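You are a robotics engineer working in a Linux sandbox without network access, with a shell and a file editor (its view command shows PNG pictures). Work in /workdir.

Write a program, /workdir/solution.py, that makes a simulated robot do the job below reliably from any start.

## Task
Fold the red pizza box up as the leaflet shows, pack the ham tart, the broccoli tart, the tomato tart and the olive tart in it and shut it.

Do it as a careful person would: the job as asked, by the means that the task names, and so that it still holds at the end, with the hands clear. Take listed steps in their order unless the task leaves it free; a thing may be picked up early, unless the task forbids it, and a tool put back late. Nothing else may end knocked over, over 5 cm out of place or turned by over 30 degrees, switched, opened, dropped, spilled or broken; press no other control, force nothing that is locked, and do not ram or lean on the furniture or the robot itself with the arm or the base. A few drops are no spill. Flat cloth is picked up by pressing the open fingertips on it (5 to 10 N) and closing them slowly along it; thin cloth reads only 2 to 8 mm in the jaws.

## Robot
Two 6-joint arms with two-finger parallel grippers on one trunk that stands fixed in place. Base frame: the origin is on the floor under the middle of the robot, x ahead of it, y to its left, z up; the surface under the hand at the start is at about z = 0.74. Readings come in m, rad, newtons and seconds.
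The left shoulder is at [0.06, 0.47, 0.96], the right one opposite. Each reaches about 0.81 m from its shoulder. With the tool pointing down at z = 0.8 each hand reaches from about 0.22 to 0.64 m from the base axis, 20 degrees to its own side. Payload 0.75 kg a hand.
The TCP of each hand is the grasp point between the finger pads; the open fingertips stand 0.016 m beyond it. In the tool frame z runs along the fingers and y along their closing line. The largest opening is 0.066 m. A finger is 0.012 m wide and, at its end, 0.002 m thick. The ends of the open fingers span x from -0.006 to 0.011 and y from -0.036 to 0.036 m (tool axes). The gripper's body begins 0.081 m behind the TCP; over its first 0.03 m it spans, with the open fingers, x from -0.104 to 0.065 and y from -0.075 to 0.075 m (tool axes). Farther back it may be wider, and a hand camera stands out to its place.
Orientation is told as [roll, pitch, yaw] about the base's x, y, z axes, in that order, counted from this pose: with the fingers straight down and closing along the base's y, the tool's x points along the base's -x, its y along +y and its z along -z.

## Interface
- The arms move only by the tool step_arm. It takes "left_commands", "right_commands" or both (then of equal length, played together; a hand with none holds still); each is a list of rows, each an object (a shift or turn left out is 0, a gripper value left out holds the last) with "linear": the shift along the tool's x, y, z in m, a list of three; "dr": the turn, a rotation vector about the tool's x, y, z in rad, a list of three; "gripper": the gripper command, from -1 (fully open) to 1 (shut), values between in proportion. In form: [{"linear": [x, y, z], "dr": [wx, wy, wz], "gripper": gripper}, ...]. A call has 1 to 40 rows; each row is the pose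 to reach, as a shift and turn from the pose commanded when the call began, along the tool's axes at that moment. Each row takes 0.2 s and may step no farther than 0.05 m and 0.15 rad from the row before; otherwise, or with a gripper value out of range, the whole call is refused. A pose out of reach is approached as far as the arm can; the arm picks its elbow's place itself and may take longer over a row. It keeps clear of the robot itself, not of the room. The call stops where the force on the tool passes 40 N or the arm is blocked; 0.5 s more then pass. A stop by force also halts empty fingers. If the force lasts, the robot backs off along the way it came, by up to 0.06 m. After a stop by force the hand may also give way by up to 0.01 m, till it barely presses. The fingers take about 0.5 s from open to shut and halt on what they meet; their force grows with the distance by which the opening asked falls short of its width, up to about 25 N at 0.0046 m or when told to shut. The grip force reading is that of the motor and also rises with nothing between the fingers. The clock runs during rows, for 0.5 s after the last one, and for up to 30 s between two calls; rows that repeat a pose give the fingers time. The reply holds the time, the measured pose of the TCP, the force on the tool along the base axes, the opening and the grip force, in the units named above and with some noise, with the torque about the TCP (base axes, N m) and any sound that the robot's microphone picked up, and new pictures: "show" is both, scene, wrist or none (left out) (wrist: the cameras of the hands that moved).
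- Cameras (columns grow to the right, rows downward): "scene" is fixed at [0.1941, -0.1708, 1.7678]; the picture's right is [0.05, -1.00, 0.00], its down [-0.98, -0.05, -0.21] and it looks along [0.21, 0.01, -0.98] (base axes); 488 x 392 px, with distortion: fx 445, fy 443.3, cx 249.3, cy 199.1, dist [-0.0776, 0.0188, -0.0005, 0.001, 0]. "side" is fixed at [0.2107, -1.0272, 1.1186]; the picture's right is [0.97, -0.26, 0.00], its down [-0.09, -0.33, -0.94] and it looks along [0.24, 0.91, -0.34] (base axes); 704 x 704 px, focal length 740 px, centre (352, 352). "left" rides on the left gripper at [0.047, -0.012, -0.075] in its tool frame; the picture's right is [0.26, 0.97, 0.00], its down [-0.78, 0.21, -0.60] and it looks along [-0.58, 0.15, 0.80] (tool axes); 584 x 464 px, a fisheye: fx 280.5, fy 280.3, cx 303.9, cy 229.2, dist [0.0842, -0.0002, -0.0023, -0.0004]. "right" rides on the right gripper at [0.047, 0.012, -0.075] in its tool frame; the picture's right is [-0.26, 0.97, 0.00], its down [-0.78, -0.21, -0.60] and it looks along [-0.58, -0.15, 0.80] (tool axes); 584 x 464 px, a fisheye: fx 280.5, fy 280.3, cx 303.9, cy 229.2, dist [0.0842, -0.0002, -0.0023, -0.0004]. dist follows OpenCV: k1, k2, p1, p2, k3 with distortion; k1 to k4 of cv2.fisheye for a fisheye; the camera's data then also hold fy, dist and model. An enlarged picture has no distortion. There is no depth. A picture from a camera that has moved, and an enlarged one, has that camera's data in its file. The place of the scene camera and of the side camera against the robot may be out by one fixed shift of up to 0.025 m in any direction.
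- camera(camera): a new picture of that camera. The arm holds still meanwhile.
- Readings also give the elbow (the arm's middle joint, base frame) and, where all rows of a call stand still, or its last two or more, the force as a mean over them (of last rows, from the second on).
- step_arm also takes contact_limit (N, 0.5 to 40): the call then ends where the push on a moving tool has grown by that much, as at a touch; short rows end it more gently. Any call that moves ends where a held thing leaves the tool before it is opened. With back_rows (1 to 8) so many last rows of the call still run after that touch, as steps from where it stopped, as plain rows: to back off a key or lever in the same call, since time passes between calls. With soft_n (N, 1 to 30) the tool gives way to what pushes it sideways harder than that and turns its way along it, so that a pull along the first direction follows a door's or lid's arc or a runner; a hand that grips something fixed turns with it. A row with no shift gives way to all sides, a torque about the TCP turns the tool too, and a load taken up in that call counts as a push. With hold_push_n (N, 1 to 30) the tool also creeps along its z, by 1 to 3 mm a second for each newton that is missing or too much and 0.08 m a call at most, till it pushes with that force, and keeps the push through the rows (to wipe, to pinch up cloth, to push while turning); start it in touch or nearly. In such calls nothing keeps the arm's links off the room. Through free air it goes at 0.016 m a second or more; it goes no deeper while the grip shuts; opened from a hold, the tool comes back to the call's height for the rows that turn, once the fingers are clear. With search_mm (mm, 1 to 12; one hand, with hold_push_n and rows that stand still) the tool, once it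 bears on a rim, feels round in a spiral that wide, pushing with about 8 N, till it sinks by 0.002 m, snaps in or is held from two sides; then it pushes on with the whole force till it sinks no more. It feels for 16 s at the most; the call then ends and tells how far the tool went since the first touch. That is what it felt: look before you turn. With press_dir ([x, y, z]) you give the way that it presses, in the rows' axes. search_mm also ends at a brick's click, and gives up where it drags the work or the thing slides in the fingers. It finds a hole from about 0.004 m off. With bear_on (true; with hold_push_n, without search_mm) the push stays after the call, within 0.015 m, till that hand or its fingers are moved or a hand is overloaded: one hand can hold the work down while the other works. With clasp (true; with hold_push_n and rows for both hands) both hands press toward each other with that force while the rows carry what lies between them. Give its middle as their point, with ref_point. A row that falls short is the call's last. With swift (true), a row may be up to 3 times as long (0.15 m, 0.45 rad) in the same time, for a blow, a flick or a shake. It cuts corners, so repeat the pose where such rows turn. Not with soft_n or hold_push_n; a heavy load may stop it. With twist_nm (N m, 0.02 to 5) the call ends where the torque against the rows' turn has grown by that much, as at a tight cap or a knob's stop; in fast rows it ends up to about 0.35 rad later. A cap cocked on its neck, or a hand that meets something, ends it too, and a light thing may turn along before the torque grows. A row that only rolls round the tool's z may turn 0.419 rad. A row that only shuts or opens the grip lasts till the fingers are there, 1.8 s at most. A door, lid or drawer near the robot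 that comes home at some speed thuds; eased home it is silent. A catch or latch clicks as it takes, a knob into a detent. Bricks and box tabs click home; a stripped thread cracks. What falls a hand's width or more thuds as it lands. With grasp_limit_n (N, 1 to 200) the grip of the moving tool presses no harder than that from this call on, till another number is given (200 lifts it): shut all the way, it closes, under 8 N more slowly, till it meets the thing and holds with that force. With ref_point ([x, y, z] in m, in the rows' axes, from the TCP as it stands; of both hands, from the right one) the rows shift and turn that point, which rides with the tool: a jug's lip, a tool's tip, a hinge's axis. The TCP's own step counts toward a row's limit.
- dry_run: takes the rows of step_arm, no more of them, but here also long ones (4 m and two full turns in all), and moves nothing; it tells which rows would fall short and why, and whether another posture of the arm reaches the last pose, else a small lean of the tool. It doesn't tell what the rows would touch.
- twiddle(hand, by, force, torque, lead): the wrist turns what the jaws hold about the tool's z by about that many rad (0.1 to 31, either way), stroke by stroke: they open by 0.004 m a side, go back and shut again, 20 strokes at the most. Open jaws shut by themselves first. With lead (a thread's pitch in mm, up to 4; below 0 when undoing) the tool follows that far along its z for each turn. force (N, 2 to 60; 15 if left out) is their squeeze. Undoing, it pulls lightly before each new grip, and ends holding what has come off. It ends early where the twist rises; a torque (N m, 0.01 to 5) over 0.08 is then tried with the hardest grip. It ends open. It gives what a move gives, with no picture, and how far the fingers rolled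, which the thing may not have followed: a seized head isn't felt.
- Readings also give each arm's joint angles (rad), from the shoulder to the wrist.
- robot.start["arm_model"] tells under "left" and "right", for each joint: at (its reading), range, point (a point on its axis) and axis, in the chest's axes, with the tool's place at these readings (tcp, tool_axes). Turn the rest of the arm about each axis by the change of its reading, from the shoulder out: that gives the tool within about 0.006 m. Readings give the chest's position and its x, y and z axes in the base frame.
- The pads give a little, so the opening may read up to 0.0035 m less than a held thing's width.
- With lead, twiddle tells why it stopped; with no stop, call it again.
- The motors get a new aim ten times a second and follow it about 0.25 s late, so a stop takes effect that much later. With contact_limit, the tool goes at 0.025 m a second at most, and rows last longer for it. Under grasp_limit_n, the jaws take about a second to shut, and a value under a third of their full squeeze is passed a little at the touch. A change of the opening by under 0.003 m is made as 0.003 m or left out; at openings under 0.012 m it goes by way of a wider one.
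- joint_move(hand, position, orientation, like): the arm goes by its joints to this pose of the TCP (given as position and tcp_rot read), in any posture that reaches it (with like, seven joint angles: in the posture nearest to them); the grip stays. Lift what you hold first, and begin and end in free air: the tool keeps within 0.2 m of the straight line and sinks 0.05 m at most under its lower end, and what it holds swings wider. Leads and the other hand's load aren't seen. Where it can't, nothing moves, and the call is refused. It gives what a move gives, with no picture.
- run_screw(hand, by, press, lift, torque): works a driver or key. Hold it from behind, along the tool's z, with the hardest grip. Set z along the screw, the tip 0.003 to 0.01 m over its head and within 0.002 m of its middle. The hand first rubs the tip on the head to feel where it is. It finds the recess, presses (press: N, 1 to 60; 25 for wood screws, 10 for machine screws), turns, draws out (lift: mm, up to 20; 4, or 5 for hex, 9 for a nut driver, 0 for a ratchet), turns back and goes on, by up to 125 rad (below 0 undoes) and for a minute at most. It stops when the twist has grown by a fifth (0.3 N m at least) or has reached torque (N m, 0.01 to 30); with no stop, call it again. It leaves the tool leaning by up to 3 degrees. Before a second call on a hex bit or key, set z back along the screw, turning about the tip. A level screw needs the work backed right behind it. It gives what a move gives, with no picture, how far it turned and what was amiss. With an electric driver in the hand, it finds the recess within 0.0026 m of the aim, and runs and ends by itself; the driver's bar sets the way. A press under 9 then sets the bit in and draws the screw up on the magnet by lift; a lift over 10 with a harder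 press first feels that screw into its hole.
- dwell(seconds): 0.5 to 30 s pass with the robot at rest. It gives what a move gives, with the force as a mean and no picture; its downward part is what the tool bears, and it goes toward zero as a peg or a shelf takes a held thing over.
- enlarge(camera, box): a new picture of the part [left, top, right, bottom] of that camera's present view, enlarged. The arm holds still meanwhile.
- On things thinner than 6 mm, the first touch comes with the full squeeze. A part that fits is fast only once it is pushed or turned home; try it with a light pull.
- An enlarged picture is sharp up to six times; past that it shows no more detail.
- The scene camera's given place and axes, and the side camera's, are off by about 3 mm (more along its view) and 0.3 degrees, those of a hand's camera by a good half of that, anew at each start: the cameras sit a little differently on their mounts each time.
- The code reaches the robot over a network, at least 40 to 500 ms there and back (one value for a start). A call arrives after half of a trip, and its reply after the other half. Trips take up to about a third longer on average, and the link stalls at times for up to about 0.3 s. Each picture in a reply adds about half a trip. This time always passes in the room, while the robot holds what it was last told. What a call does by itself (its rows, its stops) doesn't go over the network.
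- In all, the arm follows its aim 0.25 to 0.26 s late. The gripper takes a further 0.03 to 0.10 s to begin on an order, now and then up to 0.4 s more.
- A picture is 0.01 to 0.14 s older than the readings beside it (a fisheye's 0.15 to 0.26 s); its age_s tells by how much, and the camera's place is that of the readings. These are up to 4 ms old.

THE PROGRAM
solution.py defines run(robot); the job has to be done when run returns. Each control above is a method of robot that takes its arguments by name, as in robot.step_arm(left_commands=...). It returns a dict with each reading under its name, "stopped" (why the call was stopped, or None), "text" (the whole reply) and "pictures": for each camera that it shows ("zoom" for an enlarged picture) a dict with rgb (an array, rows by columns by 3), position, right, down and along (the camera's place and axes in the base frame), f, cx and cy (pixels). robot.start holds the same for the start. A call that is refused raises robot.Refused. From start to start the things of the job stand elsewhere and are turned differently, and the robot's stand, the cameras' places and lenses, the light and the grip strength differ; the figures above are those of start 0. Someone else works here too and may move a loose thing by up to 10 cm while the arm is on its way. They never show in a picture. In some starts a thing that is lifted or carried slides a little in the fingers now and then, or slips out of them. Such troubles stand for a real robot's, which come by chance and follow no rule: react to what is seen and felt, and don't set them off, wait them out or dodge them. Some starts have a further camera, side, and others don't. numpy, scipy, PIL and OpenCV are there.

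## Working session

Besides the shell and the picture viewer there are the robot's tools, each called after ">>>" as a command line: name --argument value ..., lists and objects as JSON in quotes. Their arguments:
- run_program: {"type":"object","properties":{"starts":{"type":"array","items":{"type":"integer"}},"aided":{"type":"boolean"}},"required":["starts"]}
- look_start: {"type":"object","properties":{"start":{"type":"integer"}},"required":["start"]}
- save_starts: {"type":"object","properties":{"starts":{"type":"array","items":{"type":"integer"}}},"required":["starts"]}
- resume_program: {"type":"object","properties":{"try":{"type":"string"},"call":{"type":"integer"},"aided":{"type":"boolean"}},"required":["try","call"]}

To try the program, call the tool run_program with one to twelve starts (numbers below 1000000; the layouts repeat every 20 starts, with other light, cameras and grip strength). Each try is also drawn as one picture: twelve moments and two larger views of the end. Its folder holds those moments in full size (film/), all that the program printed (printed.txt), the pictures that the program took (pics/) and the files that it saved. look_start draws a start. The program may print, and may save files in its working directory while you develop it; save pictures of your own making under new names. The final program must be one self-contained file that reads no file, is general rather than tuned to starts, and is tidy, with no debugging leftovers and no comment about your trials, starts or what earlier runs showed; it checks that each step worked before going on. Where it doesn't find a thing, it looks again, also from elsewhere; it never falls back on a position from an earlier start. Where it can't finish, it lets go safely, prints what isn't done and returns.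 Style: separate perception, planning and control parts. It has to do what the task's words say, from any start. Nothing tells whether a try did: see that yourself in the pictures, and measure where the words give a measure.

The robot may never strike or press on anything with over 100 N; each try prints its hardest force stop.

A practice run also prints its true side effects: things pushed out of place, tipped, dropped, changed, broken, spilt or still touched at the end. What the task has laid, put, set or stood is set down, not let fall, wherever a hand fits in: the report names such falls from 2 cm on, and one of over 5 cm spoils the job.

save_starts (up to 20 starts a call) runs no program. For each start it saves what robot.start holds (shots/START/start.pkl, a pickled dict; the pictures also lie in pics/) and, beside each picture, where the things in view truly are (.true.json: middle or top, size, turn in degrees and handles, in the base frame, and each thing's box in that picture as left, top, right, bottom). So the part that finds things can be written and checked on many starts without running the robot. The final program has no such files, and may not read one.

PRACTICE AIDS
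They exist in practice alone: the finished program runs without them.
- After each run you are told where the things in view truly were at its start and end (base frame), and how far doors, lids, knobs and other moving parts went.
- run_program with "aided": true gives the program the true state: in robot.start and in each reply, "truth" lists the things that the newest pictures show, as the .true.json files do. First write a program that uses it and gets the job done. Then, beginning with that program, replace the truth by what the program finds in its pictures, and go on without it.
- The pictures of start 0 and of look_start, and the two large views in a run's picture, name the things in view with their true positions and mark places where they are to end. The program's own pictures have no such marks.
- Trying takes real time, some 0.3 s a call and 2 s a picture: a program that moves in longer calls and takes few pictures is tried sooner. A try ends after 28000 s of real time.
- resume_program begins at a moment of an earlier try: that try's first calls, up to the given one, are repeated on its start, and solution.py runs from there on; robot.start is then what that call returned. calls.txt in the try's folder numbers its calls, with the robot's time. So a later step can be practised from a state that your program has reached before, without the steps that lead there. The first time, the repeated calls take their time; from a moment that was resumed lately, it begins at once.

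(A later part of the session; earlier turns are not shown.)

```bash
cd /workdir && cat dev/f_ctl.py dev/x_dev.py dev/e24.py
```

```text
# ---------------------------------------------------------------------------
# Control
# ---------------------------------------------------------------------------


class Arm:
    """Turns true tool poses into commands, allowing for soft, sticky, offset joints."""

    STIFFNESS = vec(165, 245, 420, 50, 115, 15)
    FRICTION = vec(0.7, 4.5, 5.0, 2.5, 2.5, 2.5) * 0.001
    LOAD_FRICTION = vec(0, 28, 0, 0, 0, 0) * 0.001
    WEIGHT = 15.0
    SAG = vec(0, 49, 25, 70, 25, 0) * 0.001

    def __init__(self, side, reply):
        self.side = side
        self.kin = Kinematics(side)
        self.offset, self.shift, self.seat = np.zeros(6), np.zeros(3), np.zeros(6)
        self.bias, self.lean = np.zeros(6), np.zeros(6)
        self.read(reply)
        view = View(reply["pictures"][side])
        self.mount = (self.read_R.T @ (view.p - self.read_p), self.read_R.T @ view.R)
        self.goal = Way(*self.pose(), self.width)
        self.restart()
        self.adrift = True

    def read(self, reply):
        side = self.side
        self.read_p = np.array(reply[side + "_position"])
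        self.read_R = Rotation.from_euler("xyz", reply[side + "_tcp_rot"]).as_matrix() @ TOOL_DOWN
        self.width = reply[side + "_width"]
        self.grip_force = reply[side + "_grip_force"]
        self.force = np.array(reply[side + "_contact_force"])
        q = self.kin.inverse(self.read_p, self.read_R)
        self.q = np.delete(reply[side + "_joint angles"], 2) if q is None else q

    def restart(self):
        """Take the measured pose as the commanded one, as the robot does after a stop."""
        self.command = (self.read_p, self.read_R)
        self.goal = Way(*self.pose(), self.goal.width)
        self.lean[:] = 0

    def pose(self, q=None):
        """Where the tool truly is at these (or the present) joint readings."""
        p, R = self.kin.forward((self.q if q is None else q) + self.offset)
        return p + self.shift, R

    def camera(self, q=None):
        p, R = self.pose(q)
        return p + R @ (self.mount[0] + self.seat[:3]), R @ rot(self.seat[3:]) @ self.mount[1]

    def view(self, picture):
        view = View(picture)
        view.mask_hand(self.read_p, self.read_R, self.width)
        view.p, view.R = self.camera()
        view.pivot = self.pose()[0]
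        return view

    def joints(self, way):
        q = self.kin.inverse(way.p - self.shift, way.R)
        return None if q is None else q - self.offset

    def margin(self, ways):
        return min(self.kin.margin(self.joints(way)) for way in ways)

    def aim(self, way):
        """The pose to command so that the tool comes to rest at the way point."""
        q, before = self.joints(way), self.joints(self.goal)
        if q is None:
            raise Failure(f"the {self.side} hand can't reach that far")
        if before is not None:
            self.lean = np.clip(self.lean + (q - before) / 0.002, -1, 1)
            self.bias *= np.exp(-np.abs(q - before).max() / 0.3)
        self.goal = way
        p, R, axes, points = self.kin.chain(q)
        lever = np.cross(axes, p - 0.1 * R[:, 2] - points)[:, 2]
        borne = max(0.0, 1 + way.force[2] / self.WEIGHT)
        friction = self.lean * (self.FRICTION + self.LOAD_FRICTION * np.abs(lever) * borne)
        load = (np.cross(axes, p - points) @ way.force + axes @ way.torque) / self.STIFFNESS
        return self.kin.forward(q + self.bias + friction + self.SAG * lever + load)

    def learn_error(self):
        """Fold what is left of the position error into the next commands."""
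        error = self.joints(self.goal) - self.q
        off = np.abs(error) > 0.0008
        self.bias = np.clip(self.bias + error * off, -0.03, 0.03)
        self.lean = np.where(off, np.sign(error), self.lean)

    def error(self):
        return np.linalg.norm(self.pose()[0] - self.goal.p)


class Rig:
    """The robot: plays paths on its arms and takes pictures."""

    ROW_SHIFT, ROW_TURN, ROWS = 0.048, 0.145, 40

    def __init__(self, robot):
        self.robot = robot
        self.reply = robot.start
        self.arms = {side: Arm(side, robot.start) for side in ("left", "right")}
        self.left, self.right = self.arms["left"], self.arms["right"]

    def note(self, reply):
        if "left_position" in reply:
            self.reply = reply
            for arm in self.arms.values():
                arm.read(reply)
        return reply

    def anchor(self, arm):
        """Make the commanded pose known exactly; only in free air."""
        p, R = arm.aim(Way(*arm.pose(), arm.goal.width))
        angles = Rotation.from_matrix(R @ TOOL_DOWN).as_euler("xyz")
        self.note(self.robot.joint_move(hand=arm.side, position=p.tolist(), orientation=angles.tolist()))
        arm.command, arm.adrift = (p, R), False

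    def play(self, paths, speed=0.03, turn=0.1, hold=1, **options):
        """Move arms through their way points (speed in m, turn in rad a row); True unless stopped."""
        rows = {arm: self._rows(arm, ways, speed, turn) for arm, ways in paths.items()}
        count = max(len(r) for r in rows.values()) + hold
        for r in rows.values():
            r += [r[-1]] * (count - len(r))
        for first in range(0, count, self.ROWS):
            calls = {}
            for arm, r in rows.items():
                part, (p0, R0) = r[first:first + self.ROWS], arm.command
                calls[arm.side + "_commands"] = [
                    {"linear": (R0.T @ (w.p - p0)).tolist(), "dr": rotvec(R0.T @ w.R).tolist(),
                     "gripper": float(np.clip(1 - 2 * w.width / OPEN, -1, 1))} for w in part]
                arm.command = (part[-1].p, part[-1].R)
            reply = self.note(self.robot.step_arm(**calls, **options))
            for arm in rows:
                arm.adrift |= f"{arm.side} hand out of reach" in reply["text"]
                if reply["stopped"]:
                    arm.restart()
            if reply["stopped"]:
                return False
        return True

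    def _rows(self, arm, ways, speed, turn):
        def steps(a, b, shift, angle):
            need = max(np.linalg.norm(b.p - a.p) / shift, np.linalg.norm(rotvec(a.R.T @ b.R)) / angle)
            count = max(1, int(np.ceil(need - 1e-6)))
            return [a.toward(b, (i + 1) / count) for i in range(count)]

        rows, last = [], Way(*arm.command, arm.goal.width)
        for way in ways:
            for step in steps(arm.goal, way, speed, turn):
                row = Way(*arm.aim(step), step.width)
                rows += steps(last, row, self.ROW_SHIFT, self.ROW_TURN)
                last = row
        return rows

    def move(self, arm, ways, **options):
        return self.play({arm: ways}, **options)

    def travel(self, arm, way, height, **options):
        """Go to a pose by way of a safe height, turning the wrist as its joints allow."""
        if arm.adrift:
            self.anchor(arm)
        start = replace(arm.goal, force=np.zeros(3), torque=np.zeros(3))
        ends = [w.shifted(Z * max(0.0, height - w.p[2])) for w in (start, way)]
        q0, q1 = (arm.joints(w) for w in ends)
        if q0 is None or q1 is None:
            raise Failure(f"the {arm.side} hand can't reach that far")
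        count = 1 + int(np.abs(q1 - q0).max() / 0.3)
        ways = ends[:1]
        for t in np.arange(1, count + 1) / count:
            ways.append(replace(ends[0].toward(ends[1], t), R=arm.pose(q0 + (q1 - q0) * t)[1]))
        return self.move(arm, ways + [way], speed=0.035, turn=0.13, **options)

    def picture(self, arm):
        """What the resting hand's camera sees."""
        return arm.view(self.note(self.robot.camera(camera=arm.side))["pictures"][arm.side])

    def settle(self, arm, tolerance=0.8 * MM, tries=3):
        """Trim a free hand onto its goal."""
        for _ in range(tries):
            if arm.error() < tolerance:
                break
            arm.learn_error()
            self.move(arm, [arm.goal], hold=2)


import pickle,base64,zlib
np.set_printoptions(precision=1, suppress=True, linewidth=160)
class Counted:
    def __init__(s,robot,n=0): s.r=robot; s.n=n; s.start=robot.start; s.Refused=robot.Refused; s.truth={}; s.t=0
    def __getattr__(s,k):
        def f(**a):
            r=getattr(s.r,k)(**a); s.n+=1; s.t=r.get('time',s.t)
            for t in r.get('truth') or []: s.truth[t['name'].replace('red pizza box ','').replace('lid wing','wing').replace('lid flap','flap')]=dict(t,n=s.n)
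            ex=[l for l in r['text'].split('\n') if l and not l.startswith(('time:','left_','right_','chest','right joints','left joints','stops so far'))]
            if r.get('stopped') or any('heard' in l or 'sound' in l or 'short' in l or 'click' in l for l in ex): print('   !!',s.n,str(ex)[:200])
            return r
        return f
def fmt(x): return f'{x:.1f}' if isinstance(x,(float,np.floating)) else str(x)
class Dev(Job):
    parts=1; also=(); dwell=0; cheat=1
    def where(s):
        t=s.rig.robot.truth.get('red pizza box'); return np.array(t['centre'][:2])*1000 if t else ''
    def resync(s,call,**angles):
        s.rig.robot.n=call
        for a in (s.left,s.right): a.read(s.rig.reply); a.restart(); a.adrift=True
        s.box=s.box.bent(**{k.replace('_',' '):rad(v) for k,v in angles.items()})
    def log(s,*a): print(*map(fmt,a))
    def true(s,names):
        R=s.rig.robot; return 'T'+'+'.join(f"{R.truth[n]['now']:.0f}" if n in R.truth and R.truth[n]['n']==R.n else '?' for n in names)
    def all(s):
        R=s.rig.robot; print('   all',' '.join(f"{''.join(w[0] for w in n.split())}:{R.truth[n]['now']:.0f}" for n in NAMES[1:] if n in R.truth and R.truth[n]['n']==R.n and abs(R.truth[n]['now'])>1))
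    def saw(s,view,seen,creases):
        R=s.rig.robot; t=R.truth.get('red pizza box'); b=seen.box
        print(f"  saw#{R.n} n{len(seen.edges)} {seen.share:.2f}",b.p[:2]*1000,f"z{(b.p[2]-TABLE)*1000:.1f} h{deg(b.heading):.1f}",'+'.join(f'{deg(b.angles[n]):.0f}' for n in creases),s.true(creases) if creases else '')
        bad={n:rad(t['now']) for n,t in R.truth.items() if n in b.angles and t['n']==R.n and abs(t['now']-deg(b.angles[n]))>(4 if n in creases else 5)}
        if bad:
            print('   CHEAT' if s.cheat else '   WRONG',' '.join(f"{''.join(w[0] for w in n.split())}:{deg(b.angles[n]):.0f}>{deg(a):.0f}" for n,a in bad.items()))
            if s.cheat: s.box=b.bent(**bad)
        pickle.dump((view.p,view.R,view.pivot,np.packbits(view.clear),b.p,b.heading,b.angles,{n:t['now'] for n,t in R.truth.items() if 'now' in t and t['n']==R.n},({k:x for k,x in view.lens.items() if k!='rgb'},cv2.imencode('.png',view.rgb)[1])),open(f'look{R.n:03d}.pkl','wb'))
    def dump(s,view,name,*more):
        pickle.dump((view.p,view.R,view.pivot,np.packbits(view.clear),*more,({k:x for k,x in view.lens.items() if k!='rgb'},cv2.imencode('.png',view.rgb)[1])),open(f'{name}{s.rig.robot.n:03d}.pkl','wb'))
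    def saw_tarts(s,view,seen):
        R=s.rig.robot; T={n.split()[0]:t for n,t in R.truth.items() if n.endswith('tart')}; out=''
        for t in seen:
            d={n:t.top-q['centre']-Z*.011 for n,q in T.items()}; n=min(d,key=lambda n:np.linalg.norm(d[n])) if d else None
            if n and np.linalg.norm(d[n])<.03:
                out+=f" {n[0]}{'' if n==t.name else '>'+t.name[0].upper()}{t.clarity*100:.0f}{(d[n]*1000).round().astype(int).tolist()}".replace(', ',',')
                if s.cheat: t.name=n
            else: out+=f' X{t.name[0]}{t.clarity*100:.0f}@{t.top[0]:.2f},{t.top[1]:.2f}'
        print(f'  tarts#{R.n}',out); s.dump(view,'tart',T)
    def zoom(s,P,half,c='side'):
        v=s.cams[c]; x,y=v.project(np.array(P)); H,W=v.lens['hw']; a=half*v.lens['f']/np.linalg.norm(P-v.p); b=a*H/W
        return s.rig.robot.enlarge(camera=c,box=[int(max(0,x-a)),int(max(0,y-b)),int(min(W,x+a)),int(min(H,y+b))])
    def save(s,name):
        R=s.rig.robot; s.rig.robot=None; rp=s.rig.reply; s.rig.reply=None
        pickle.dump((R.n,s.__dict__),open(f'ck_{name}.pkl','wb')); s.rig.robot=R; s.rig.reply=rp; print(f'## {name} call {R.n} t {R.t:.0f}')
def begin(robot):
    import sys,types
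    m=sys.modules['sol']=types.ModuleType('sol')
    for k,c in list(globals().items()):
        if isinstance(c,type) and c.__module__==__name__: c.__module__='sol'; setattr(m,k,c)
    if 'STATE' in globals():
        n,d=pickle.loads(zlib.decompress(base64.b64decode(STATE)))
        j=Dev.__new__(Dev); j.__dict__=d; j.rig.robot=Counted(robot,n); j.rig.reply=robot.start; return j
    j=Dev(Rig(Counted(robot))); j.cams={}
    for c in ('side','scene'):
        if c in robot.start['pictures']:
            v=View(robot.start['pictures'][c]); v.lens={k:x for k,x in v.lens.items() if k!='rgb'}; v.lens['hw']=v.rgb.shape[:2]; v.rgb=v.log=v.red=v.clear=None; j.cams[c]=v
    return j
def run(robot):
    j=begin(robot); j.find_blank(); j.calibrate_arm(j.use(j.right)); j.calibrate_arm(j.use(j.left)); j.table_end=.33
    j.box=j.box.bent(**{n:rad(90) for n in NAMES[1:] if n not in carried_by('back wall')})
    try:
        for n in TOPPINGS: j.pack_tart(n)
    except Failure as e: print('FAIL',e)
```

```bash
cd /workdir && cat dev/g_job.py
```

```text
# ---------------------------------------------------------------------------
# The job
# ---------------------------------------------------------------------------

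ELASTIC, KEPT = rad(15.5), 0.63
TART_GRIP = 3.5


class Job:
    def __init__(self, rig):
        self.rig = rig
        self.left, self.right = rig.left, rig.right
        self.box = None
        self.tarts = []

    # -- looking ------------------------------------------------------------

    def find_blank(self):
        view = View(self.rig.reply["pictures"]["scene"])
        guess = search_box(view, Box(vec(0.4, -0.1, TABLE), 0.0), rad(np.arange(-180, 180, 4)), 0.5)
        self.box = fit_box(view, guess, (6, 4, 3, 2)).box

    def calibrate_arm(self, arm):
        rig, shots = self.rig, []
        for way in calibration_ways(arm.side, self.box):
            if arm.margin([way]) < 0.05:
                continue
            rig.travel(arm, way, TABLE + 0.12)
            view = rig.picture(arm)
            guess = search_box(view, self.box, self.box.heading + rad(np.arange(-10, 11, 2)), 0.08)
            seen = fit_box(view, guess, (20, 12, 8, 5, 3, 2), slack=8)
            if len(seen.edges) > 60 and seen.share > 0.5:
                shots.append(Shot(arm.q, view, seen.edges))
        self.box, error = calibrate(arm, shots, self.box, arm is self.left)
        arm.goal = Way(*arm.pose())
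        self.limit = extent(self.box)[1]
        self.log("cal", arm.side, [len(s.edges) for s in shots], error, deg(arm.offset), arm.shift * 1000, arm.seat[:3] * 1000)

    def look(self, creases=(), low=0.0, high=0.0):
        """Update the box from the right hand's camera; these creases may be anywhere in a range."""
        view = self.rig.picture(self.right)
        box = self.box
        if creases:
            still = [name for name in NAMES if name not in carried_by(creases[0])]
            seen = fit_box(view, box, (20, 12, 6, 3), names=still)
            if seen.share < 0.5:
                guess = search_box(view, box, box.heading + rad(np.arange(-45, 46, 3)), 0.1)
                seen = fit_box(view, guess, (20, 12, 6, 3), names=still)
            box = seen.box
            box = scan_creases(view, box, creases, low, high)
        seen = fit_box(view, box, (5, 3, 2) if creases else (20, 12, 6, 3, 2), loose=creases)
        self.box = seen.box
        self.saw(view, seen, creases)

    # -- folding ------------------------------------------------------------

    def stand(self, stance, width, roll=0.0, yaw=0.0, slant=0.0):
        """Set the anchor finger down and press; returns the stance as it turned out."""
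        rig, arm = self.rig, self.right
        high, low = (stance.way(width, roll, yaw, height=h).shifted(stance.out * h * slant) for h in (75 * MM, 8 * MM))
        rig.travel(arm, high, high.p[2], hold=0)
        rig.move(arm, [low], speed=0.014)
        rig.settle(arm)
        rig.move(arm, [stance.way(width, roll, yaw), stance.way(width, roll, yaw, press=10)], speed=0.003)
        felt = stance.as_felt(arm)
        sunk = Z * (felt.anchor - stance.anchor)[2]
        arm.goal = arm.goal.shifted(sunk)
        return replace(stance, anchor=stance.anchor + sunk)

    def step_off(self, stance, width, roll=0.0, yaw=0.0):
        return [stance.way(width, roll, yaw, height=6 * MM), stance.way(width, roll / 2, yaw, height=40 * MM),
                stance.way(OPEN, 0, yaw, height=85 * MM)]

    def lift_flap(self, flap, choice, top_roll=rad(35), grip=10.0, pull=5.0, turn=0.05, press=24.0):
        """Pinch a low flap by its edge and roll the hand, so that friction takes the edge along."""
        rig, arm = self.rig, self.right
        inset = min(flap.widest_inset(self.box, 2.5 * MM), 16 * MM)
        first = rad(-2.3)
        width = min(flap.opening(self.box, inset, first), OPEN)
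        wide = min(width + 4 * MM, OPEN)
        stance = self.stand(flap.stance(self.box, inset, *choice), wide, first)
        rig.move(arm, [stance.way(wide, first, press=press), stance.way(width, first, squeeze=9 * MM, press=press)],
                 hold=2, grasp_limit_n=grip)
        held = arm.width
        ways, roll = [], first
        while roll < top_roll:
            roll = min(top_roll, roll + min(turn, 0.006 * (1 + len(ways))))
            span = held - inset * (1 - np.cos(roll)) - (inset * np.sin(roll)) ** 2 / (2 * (width - inset))
            ways.append(stance.way(span, roll, squeeze=9 * MM, press=press, pull=pull))
        rig.move(arm, ways, turn=0.14, hold=0)
        self.log("lift w", width * 1000, held * 1000, arm.width * 1000, self.true(flap.creases))
        stance, held = stance.as_felt(arm), arm.width
        rig.move(arm, [stance.way(held, top_roll, squeeze=-3 * MM, press=8), stance.way(held + 3 * MM, top_roll)]
                 + self.step_off(stance, wide, top_roll), speed=0.012, grasp_limit_n=200)

    def survey(self, flap, choice, low=None):
        """Look down on a flap, whose angle is known or else is no less than low."""
        way = flap.stance(self.box, 20 * MM, *choice[:2], 0.0).way(OPEN, height=170 * MM)
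        self.rig.travel(self.right, way, HOVER + TIP)
        count = len(flap.creases)
        if low is None:
            self.look()
        else:
            self.look(flap.creases, low / count, rad(110) / count)

    def overfold_flap(self, flap, choice, peak):
        """Squeeze a raised flap upright and roll it on over to the peak angle."""
        rig, arm = self.rig, self.right
        inset = min(flap.widest_inset(self.box, 3 * MM), flap.deepest)
        final, peak = peak <= flap.highest_peak(inset), min(peak, flap.highest_peak(inset))
        stance = self.stand(flap.stance(self.box, inset, *choice), OPEN, slant=np.tan(FINGER_LEAN))
        bend, back = overfold_path(flap, self.box, stance, inset, peak)
        for part in np.array_split(bend, self.parts):
            rig.move(arm, list(part), speed=0.004, turn=0.05, hold=0, grasp_limit_n=200)
            moved = stance.as_felt(arm).anchor - stance.anchor
            self.log("over", inset * 1000, deg(peak), "w", arm.goal.width * 1000, arm.width * 1000, arm.grip_force, "a", stance.out @ moved * 1000, moved[2] * 1000, "F", arm.force[2], self.true(flap.creases + self.also), self.where())
        if final:
            rig.note(rig.robot.dwell(seconds=20))
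            self.log("dwelt", self.true(flap.creases))
        back = [way for way in back if way.R[:, 2] @ stance.out > np.sin(flap.away)]
        off = [stance.way(OPEN, flap.away, height=h).shifted(-stance.out * h * np.tan(flap.away)) for h in (6 * MM, 90 * MM)]
        rig.move(arm, back + off, speed=0.012)
        return peak

    def fold_flap(self, name, rest, peak):
        """Bend a flap until it stays at the given angle by itself."""
        flap, rig, arm = FLAPS[name], self.rig, self.right
        count = len(flap.creases)
        choice, _ = best_stance(arm, flap, self.box)
        self.log("==", name, choice[0], choice[1], deg(choice[2]))
        self.survey(flap, choice)
        for _ in range(10):
            angle = flap.angle(self.box)
            if angle > rest - rad(3):
                return
            if angle < rad(30):
                self.lift_flap(flap, choice)
                self.survey(flap, choice, angle - rad(4))
            else:
                tried = self.overfold_flap(flap, choice, peak)
                self.survey(flap, choice, angle - rad(4))
                if tried == peak:
                    peak += min(rest - flap.angle(self.box), rad(8))
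        raise Failure(f"the {name} won't stay folded")

    def slide_box(self, name, x, y, heading):
        """Take an upright wall by its faces and slide the box to a new place."""
        rig, arm = self.rig, self.right
        places = [self.box] + slide_path(self.box, x, y, heading, self.limit)
        sign = min((1, -1), key=lambda s: strain(arm, [wall_grip(b, name, s, 0.0) for b in places]))
        above = wall_grip(self.box, name, sign, 30 * MM, 55 * MM)
        rig.travel(arm, above, HOVER + TIP, hold=0)
        rig.move(arm, [wall_grip(self.box, name, sign, 30 * MM)], speed=0.014)
        rig.settle(arm)
        rig.move(arm, [wall_grip(self.box, name, sign, 0.0)], hold=3, grasp_limit_n=20)
        self.log("held", arm.width * 1000, arm.grip_force)
        rig.move(arm, [wall_grip(b, name, sign, 0.0, 1.5 * MM) for b in places], speed=0.01, turn=0.04)
        self.box = places[-1]
        rig.move(arm, [replace(arm.goal, width=30 * MM)], hold=2, grasp_limit_n=200)
        rig.move(arm, [wall_grip(self.box, name, sign, 30 * MM, 55 * MM)], hold=0)

    def fold_ear(self, name, rest):
        """Turn an ear of an upright side in until it stays at the given angle."""
        rig, arm = self.rig, self.right
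        peak = rad(142)

        def cost(sign):
            stance, _, steps = ear_sweep(self.box, name, sign, peak)
            return strain(arm, [stance.way(width, EAR_ROLL, yaw) for width, yaw in steps])

        self.log("==", name)
        self.survey_ear(name, min((1, -1), key=cost))
        for _ in range(4):
            angle = self.box.angles[name]
            if angle > rest - rad(10):
                return
            sign = min((1, -1), key=cost)
            stance, reached, steps = ear_sweep(self.box, name, sign, peak)
            stance = self.stand(stance, steps[0][0], EAR_ROLL, steps[0][1])
            path = [stance.way(width, EAR_ROLL, yaw, squeeze=2 * MM, press=24) for width, yaw in steps]
            marks = [self.true([name, PANELS[name].parent])]
            rig.move(arm, path[::2] + path[-1:], speed=0.006, turn=0.12, hold=0)
            marks.append(self.true([name, PANELS[name].parent]))
            if reached > rad(130):
                rig.note(rig.robot.dwell(seconds=15))
                marks.append(self.true([name, PANELS[name].parent]))
            self.log("ear", deg(reached), arm.width * 1000, (stance.as_felt(arm).anchor - stance.anchor) * 1000, arm.force[2], *marks)
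            back = steps[::-1][:1 + int((reached - KEPT * (reached - ELASTIC)) / rad(3)) + 4]
            rig.move(arm, [stance.way(width, EAR_ROLL, yaw, press=12) for width, yaw in back[2::3]]
                     + [stance.way(back[-1][0], EAR_ROLL, back[-1][1], height=h) for h in (6 * MM, 75 * MM)], speed=0.012)
            self.survey_ear(name, sign, angle - rad(4))

    def survey_ear(self, name, sign, low=None):
        panel = PANELS[name]
        spot = self.box.at(0.6 * PANELS[panel.parent].hinge[0], panel.hinge[1] * 0.6, CARD)
        self.rig.travel(self.right, Stance(spot, self.box.R @ panel.out, sign).way(OPEN, height=170 * MM), HOVER + TIP)
        if low is None:
            self.look()
        else:
            self.look((name,), low, rad(120))

    # -- packing ------------------------------------------------------------

    def park(self, arm):
        way = Way(vec(0.33, 0.27 if arm is self.left else -0.30, TABLE + 0.27), TOOL_DOWN)
        if np.linalg.norm(arm.goal.p - way.p) > 0.02:
            self.rig.travel(arm, way, way.p[2], hold=0)

    def use(self, arm):
        """Make room for this arm."""
        self.park(self.right if arm is self.left else self.left)
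        return arm

    def in_tray(self, tart):
        return np.abs((tart.top - self.box.p) @ self.box.R)[:2].max() < 85 * MM

    def note_tarts(self, view):
        """Remember the tarts in a picture, in place of older sightings of the same spots."""
        seen = see_tarts(view)
        self.saw_tarts(view, seen)
        self.tarts = seen + [old for old in self.tarts if all(np.linalg.norm(old.top - new.top) > 45 * MM for new in seen)]
        return seen

    def plan_pick(self, tart):
        """The arm to take a tart, its grip, and whether it can carry the tart straight into the box."""
        others = [other.top for other in self.tarts if np.linalg.norm(other.top - tart.top) > 45 * MM]
        grip, cost = best_tart_grip(self.right, tart.top, others, self.box, rad((0, 8, -8, -16)))
        if cost < 2.5:
            return self.right, grip, True
        plans = {arm: best_tart_grip(arm, tart.top, others, self.box) for arm in (self.left, self.right)}
        arm = min(plans, key=lambda arm: plans[arm][1])
        if plans[arm][1] > 100:
            raise Failure(f"the {tart.name} tart is out of reach")
        return arm, plans[arm][0], False

    def inspect(self, tart):
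        """Hover over a tart, ready to take it; returns it as seen from there, or None if it is gone."""
        arm, grip, _ = self.plan_pick(tart)
        self.rig.travel(self.use(arm), tart_grip(tart.top, *grip).shifted(Z * 60 * MM), HOVER + TIP)
        self.tarts = [other for other in self.tarts if other is not tart]
        near = [seen for seen in self.note_tarts(self.rig.picture(arm)) if np.linalg.norm(seen.top - tart.top) < 25 * MM]
        return near[0] if near else None

    def find_tart(self, name):
        """Look for a tart from one place after another; any on the side table beyond the group is not ours."""
        for doubtful in (False, True):
            for side, way in SURVEYS:
                arm = self.use(self.rig.arms[side])
                self.rig.travel(arm, way, way.p[2])
                for tart in self.note_tarts(self.rig.picture(arm)):
                    if (tart.name == name or doubtful and not self.in_tray(tart)) and tart.top[1] < self.table_end:
                        tart = self.inspect(tart)
                        if tart and tart.name == name:
                            return tart
        raise Failure(f"the {name} tart is nowhere to be seen")

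    def relay_spot(self):
        """A bare place that both hands reach, at the height of a tart's top."""
        self.rig.travel(self.use(self.left), RELAY_SURVEY, RELAY_SURVEY.p[2])
        view = self.rig.picture(self.left)
        self.note_tarts(view)

        def cost(spot):
            room = min([np.linalg.norm((tart.top - spot)[:2]) for tart in self.tarts] + [spot[1] - extent(self.box)[1][1]])
            reach = max(np.linalg.norm((spot - arm.kin.shoulder)[:2]) for arm in (self.left, self.right))
            return bareness(view, spot) + 30 * max(0.0, 0.085 - room) + 4 * max(0.0, reach - 0.57) + abs(spot[0] - 0.32)

        spot = min(RELAY_SPOTS, key=cost)
        on_slate = view.sample(view.yellow, view.project(spot + disc(20 * MM, 4 * MM))).mean() < 0.13
        return spot + Z * (TART_HEIGHT + SLATE * on_slate)

    def move_tart(self, tart, spot):
        """Take a tart lightly and set it down with its top at a spot; False if it was missed or lost."""
        rig = self.rig
        arm, (yaw, pitch), direct = self.plan_pick(tart)
        top = vec(*tart.top[:2], np.clip(tart.top[2], TABLE + TART_HEIGHT, TABLE + TART_HEIGHT + SLATE) - MM)
        take = tart_grip(top, yaw, pitch)
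        others = [other.top for other in self.tarts if other is not tart]
        grip, _ = best_tart_grip(arm, spot, others, self.box, [0.0 if direct else pitch])
        put = tart_grip(spot - Z * 3 * MM, *grip, width=0.0)
        rig.travel(self.use(arm), take.shifted(Z * 35 * MM), top[2] + 50 * MM)
        rig.settle(arm)
        held = rig.move(arm, [take], speed=0.008)
        if held:
            rig.move(arm, [replace(take, width=0.0)], hold=8, grasp_limit_n=TART_GRIP)
            held = arm.width > 1.5 * TART_RADIUS
        self.log("take", tart.name, arm.side, deg(yaw), deg(pitch), (arm.pose()[0] - take.p) * 1000, arm.width * 1000, arm.grip_force)
        if held:
            height = TABLE + TART_HEIGHT + (RIM + 12 * MM if direct or self.in_tray(tart) else 45 * MM)
            held = rig.travel(arm, put.shifted(Z * (height - put.p[2])), height) and arm.width > 1.5 * TART_RADIUS
        if held:
            rig.settle(arm)
            held = rig.move(arm, [put.shifted(Z * 12 * MM)], speed=0.014, hold=0) and rig.move(arm, [put], speed=0.004)
        self.log("put", held, (arm.pose()[0] - put.p) * 1000, arm.width * 1000)
        rig.move(arm, [replace(arm.goal, width=OPEN)], hold=3)
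        rig.move(arm, [arm.goal.shifted(Z * 80 * MM)], speed=0.014, grasp_limit_n=200)
        self.tarts = [other for other in self.tarts if other is not tart]
        return held

    def pack_tart(self, name):
        """Bring a tart into the box, if need be by way of a place where the right hand can take it over."""
        tart = None
        for _ in range(8):
            tart = tart or self.find_tart(name)
            if self.plan_pick(tart)[2]:
                others = [other.top for other in self.tarts if other is not tart]
                places = [self.box.at(*place, CARD + TART_HEIGHT) for place in TART_PLACES]
                spot = max(places, key=lambda place: min([np.linalg.norm(place - top) for top in others] + [56 * MM]))
            else:
                spot = self.relay_spot()
                tart = self.inspect(tart)
            if tart and self.move_tart(tart, spot):
                tart = self.inspect(Tart(spot, name, 0.0))
                if tart and self.in_tray(tart):
                    return
            else:
                tart = None
        raise Failure(f"the {name} tart could not be packed")
```

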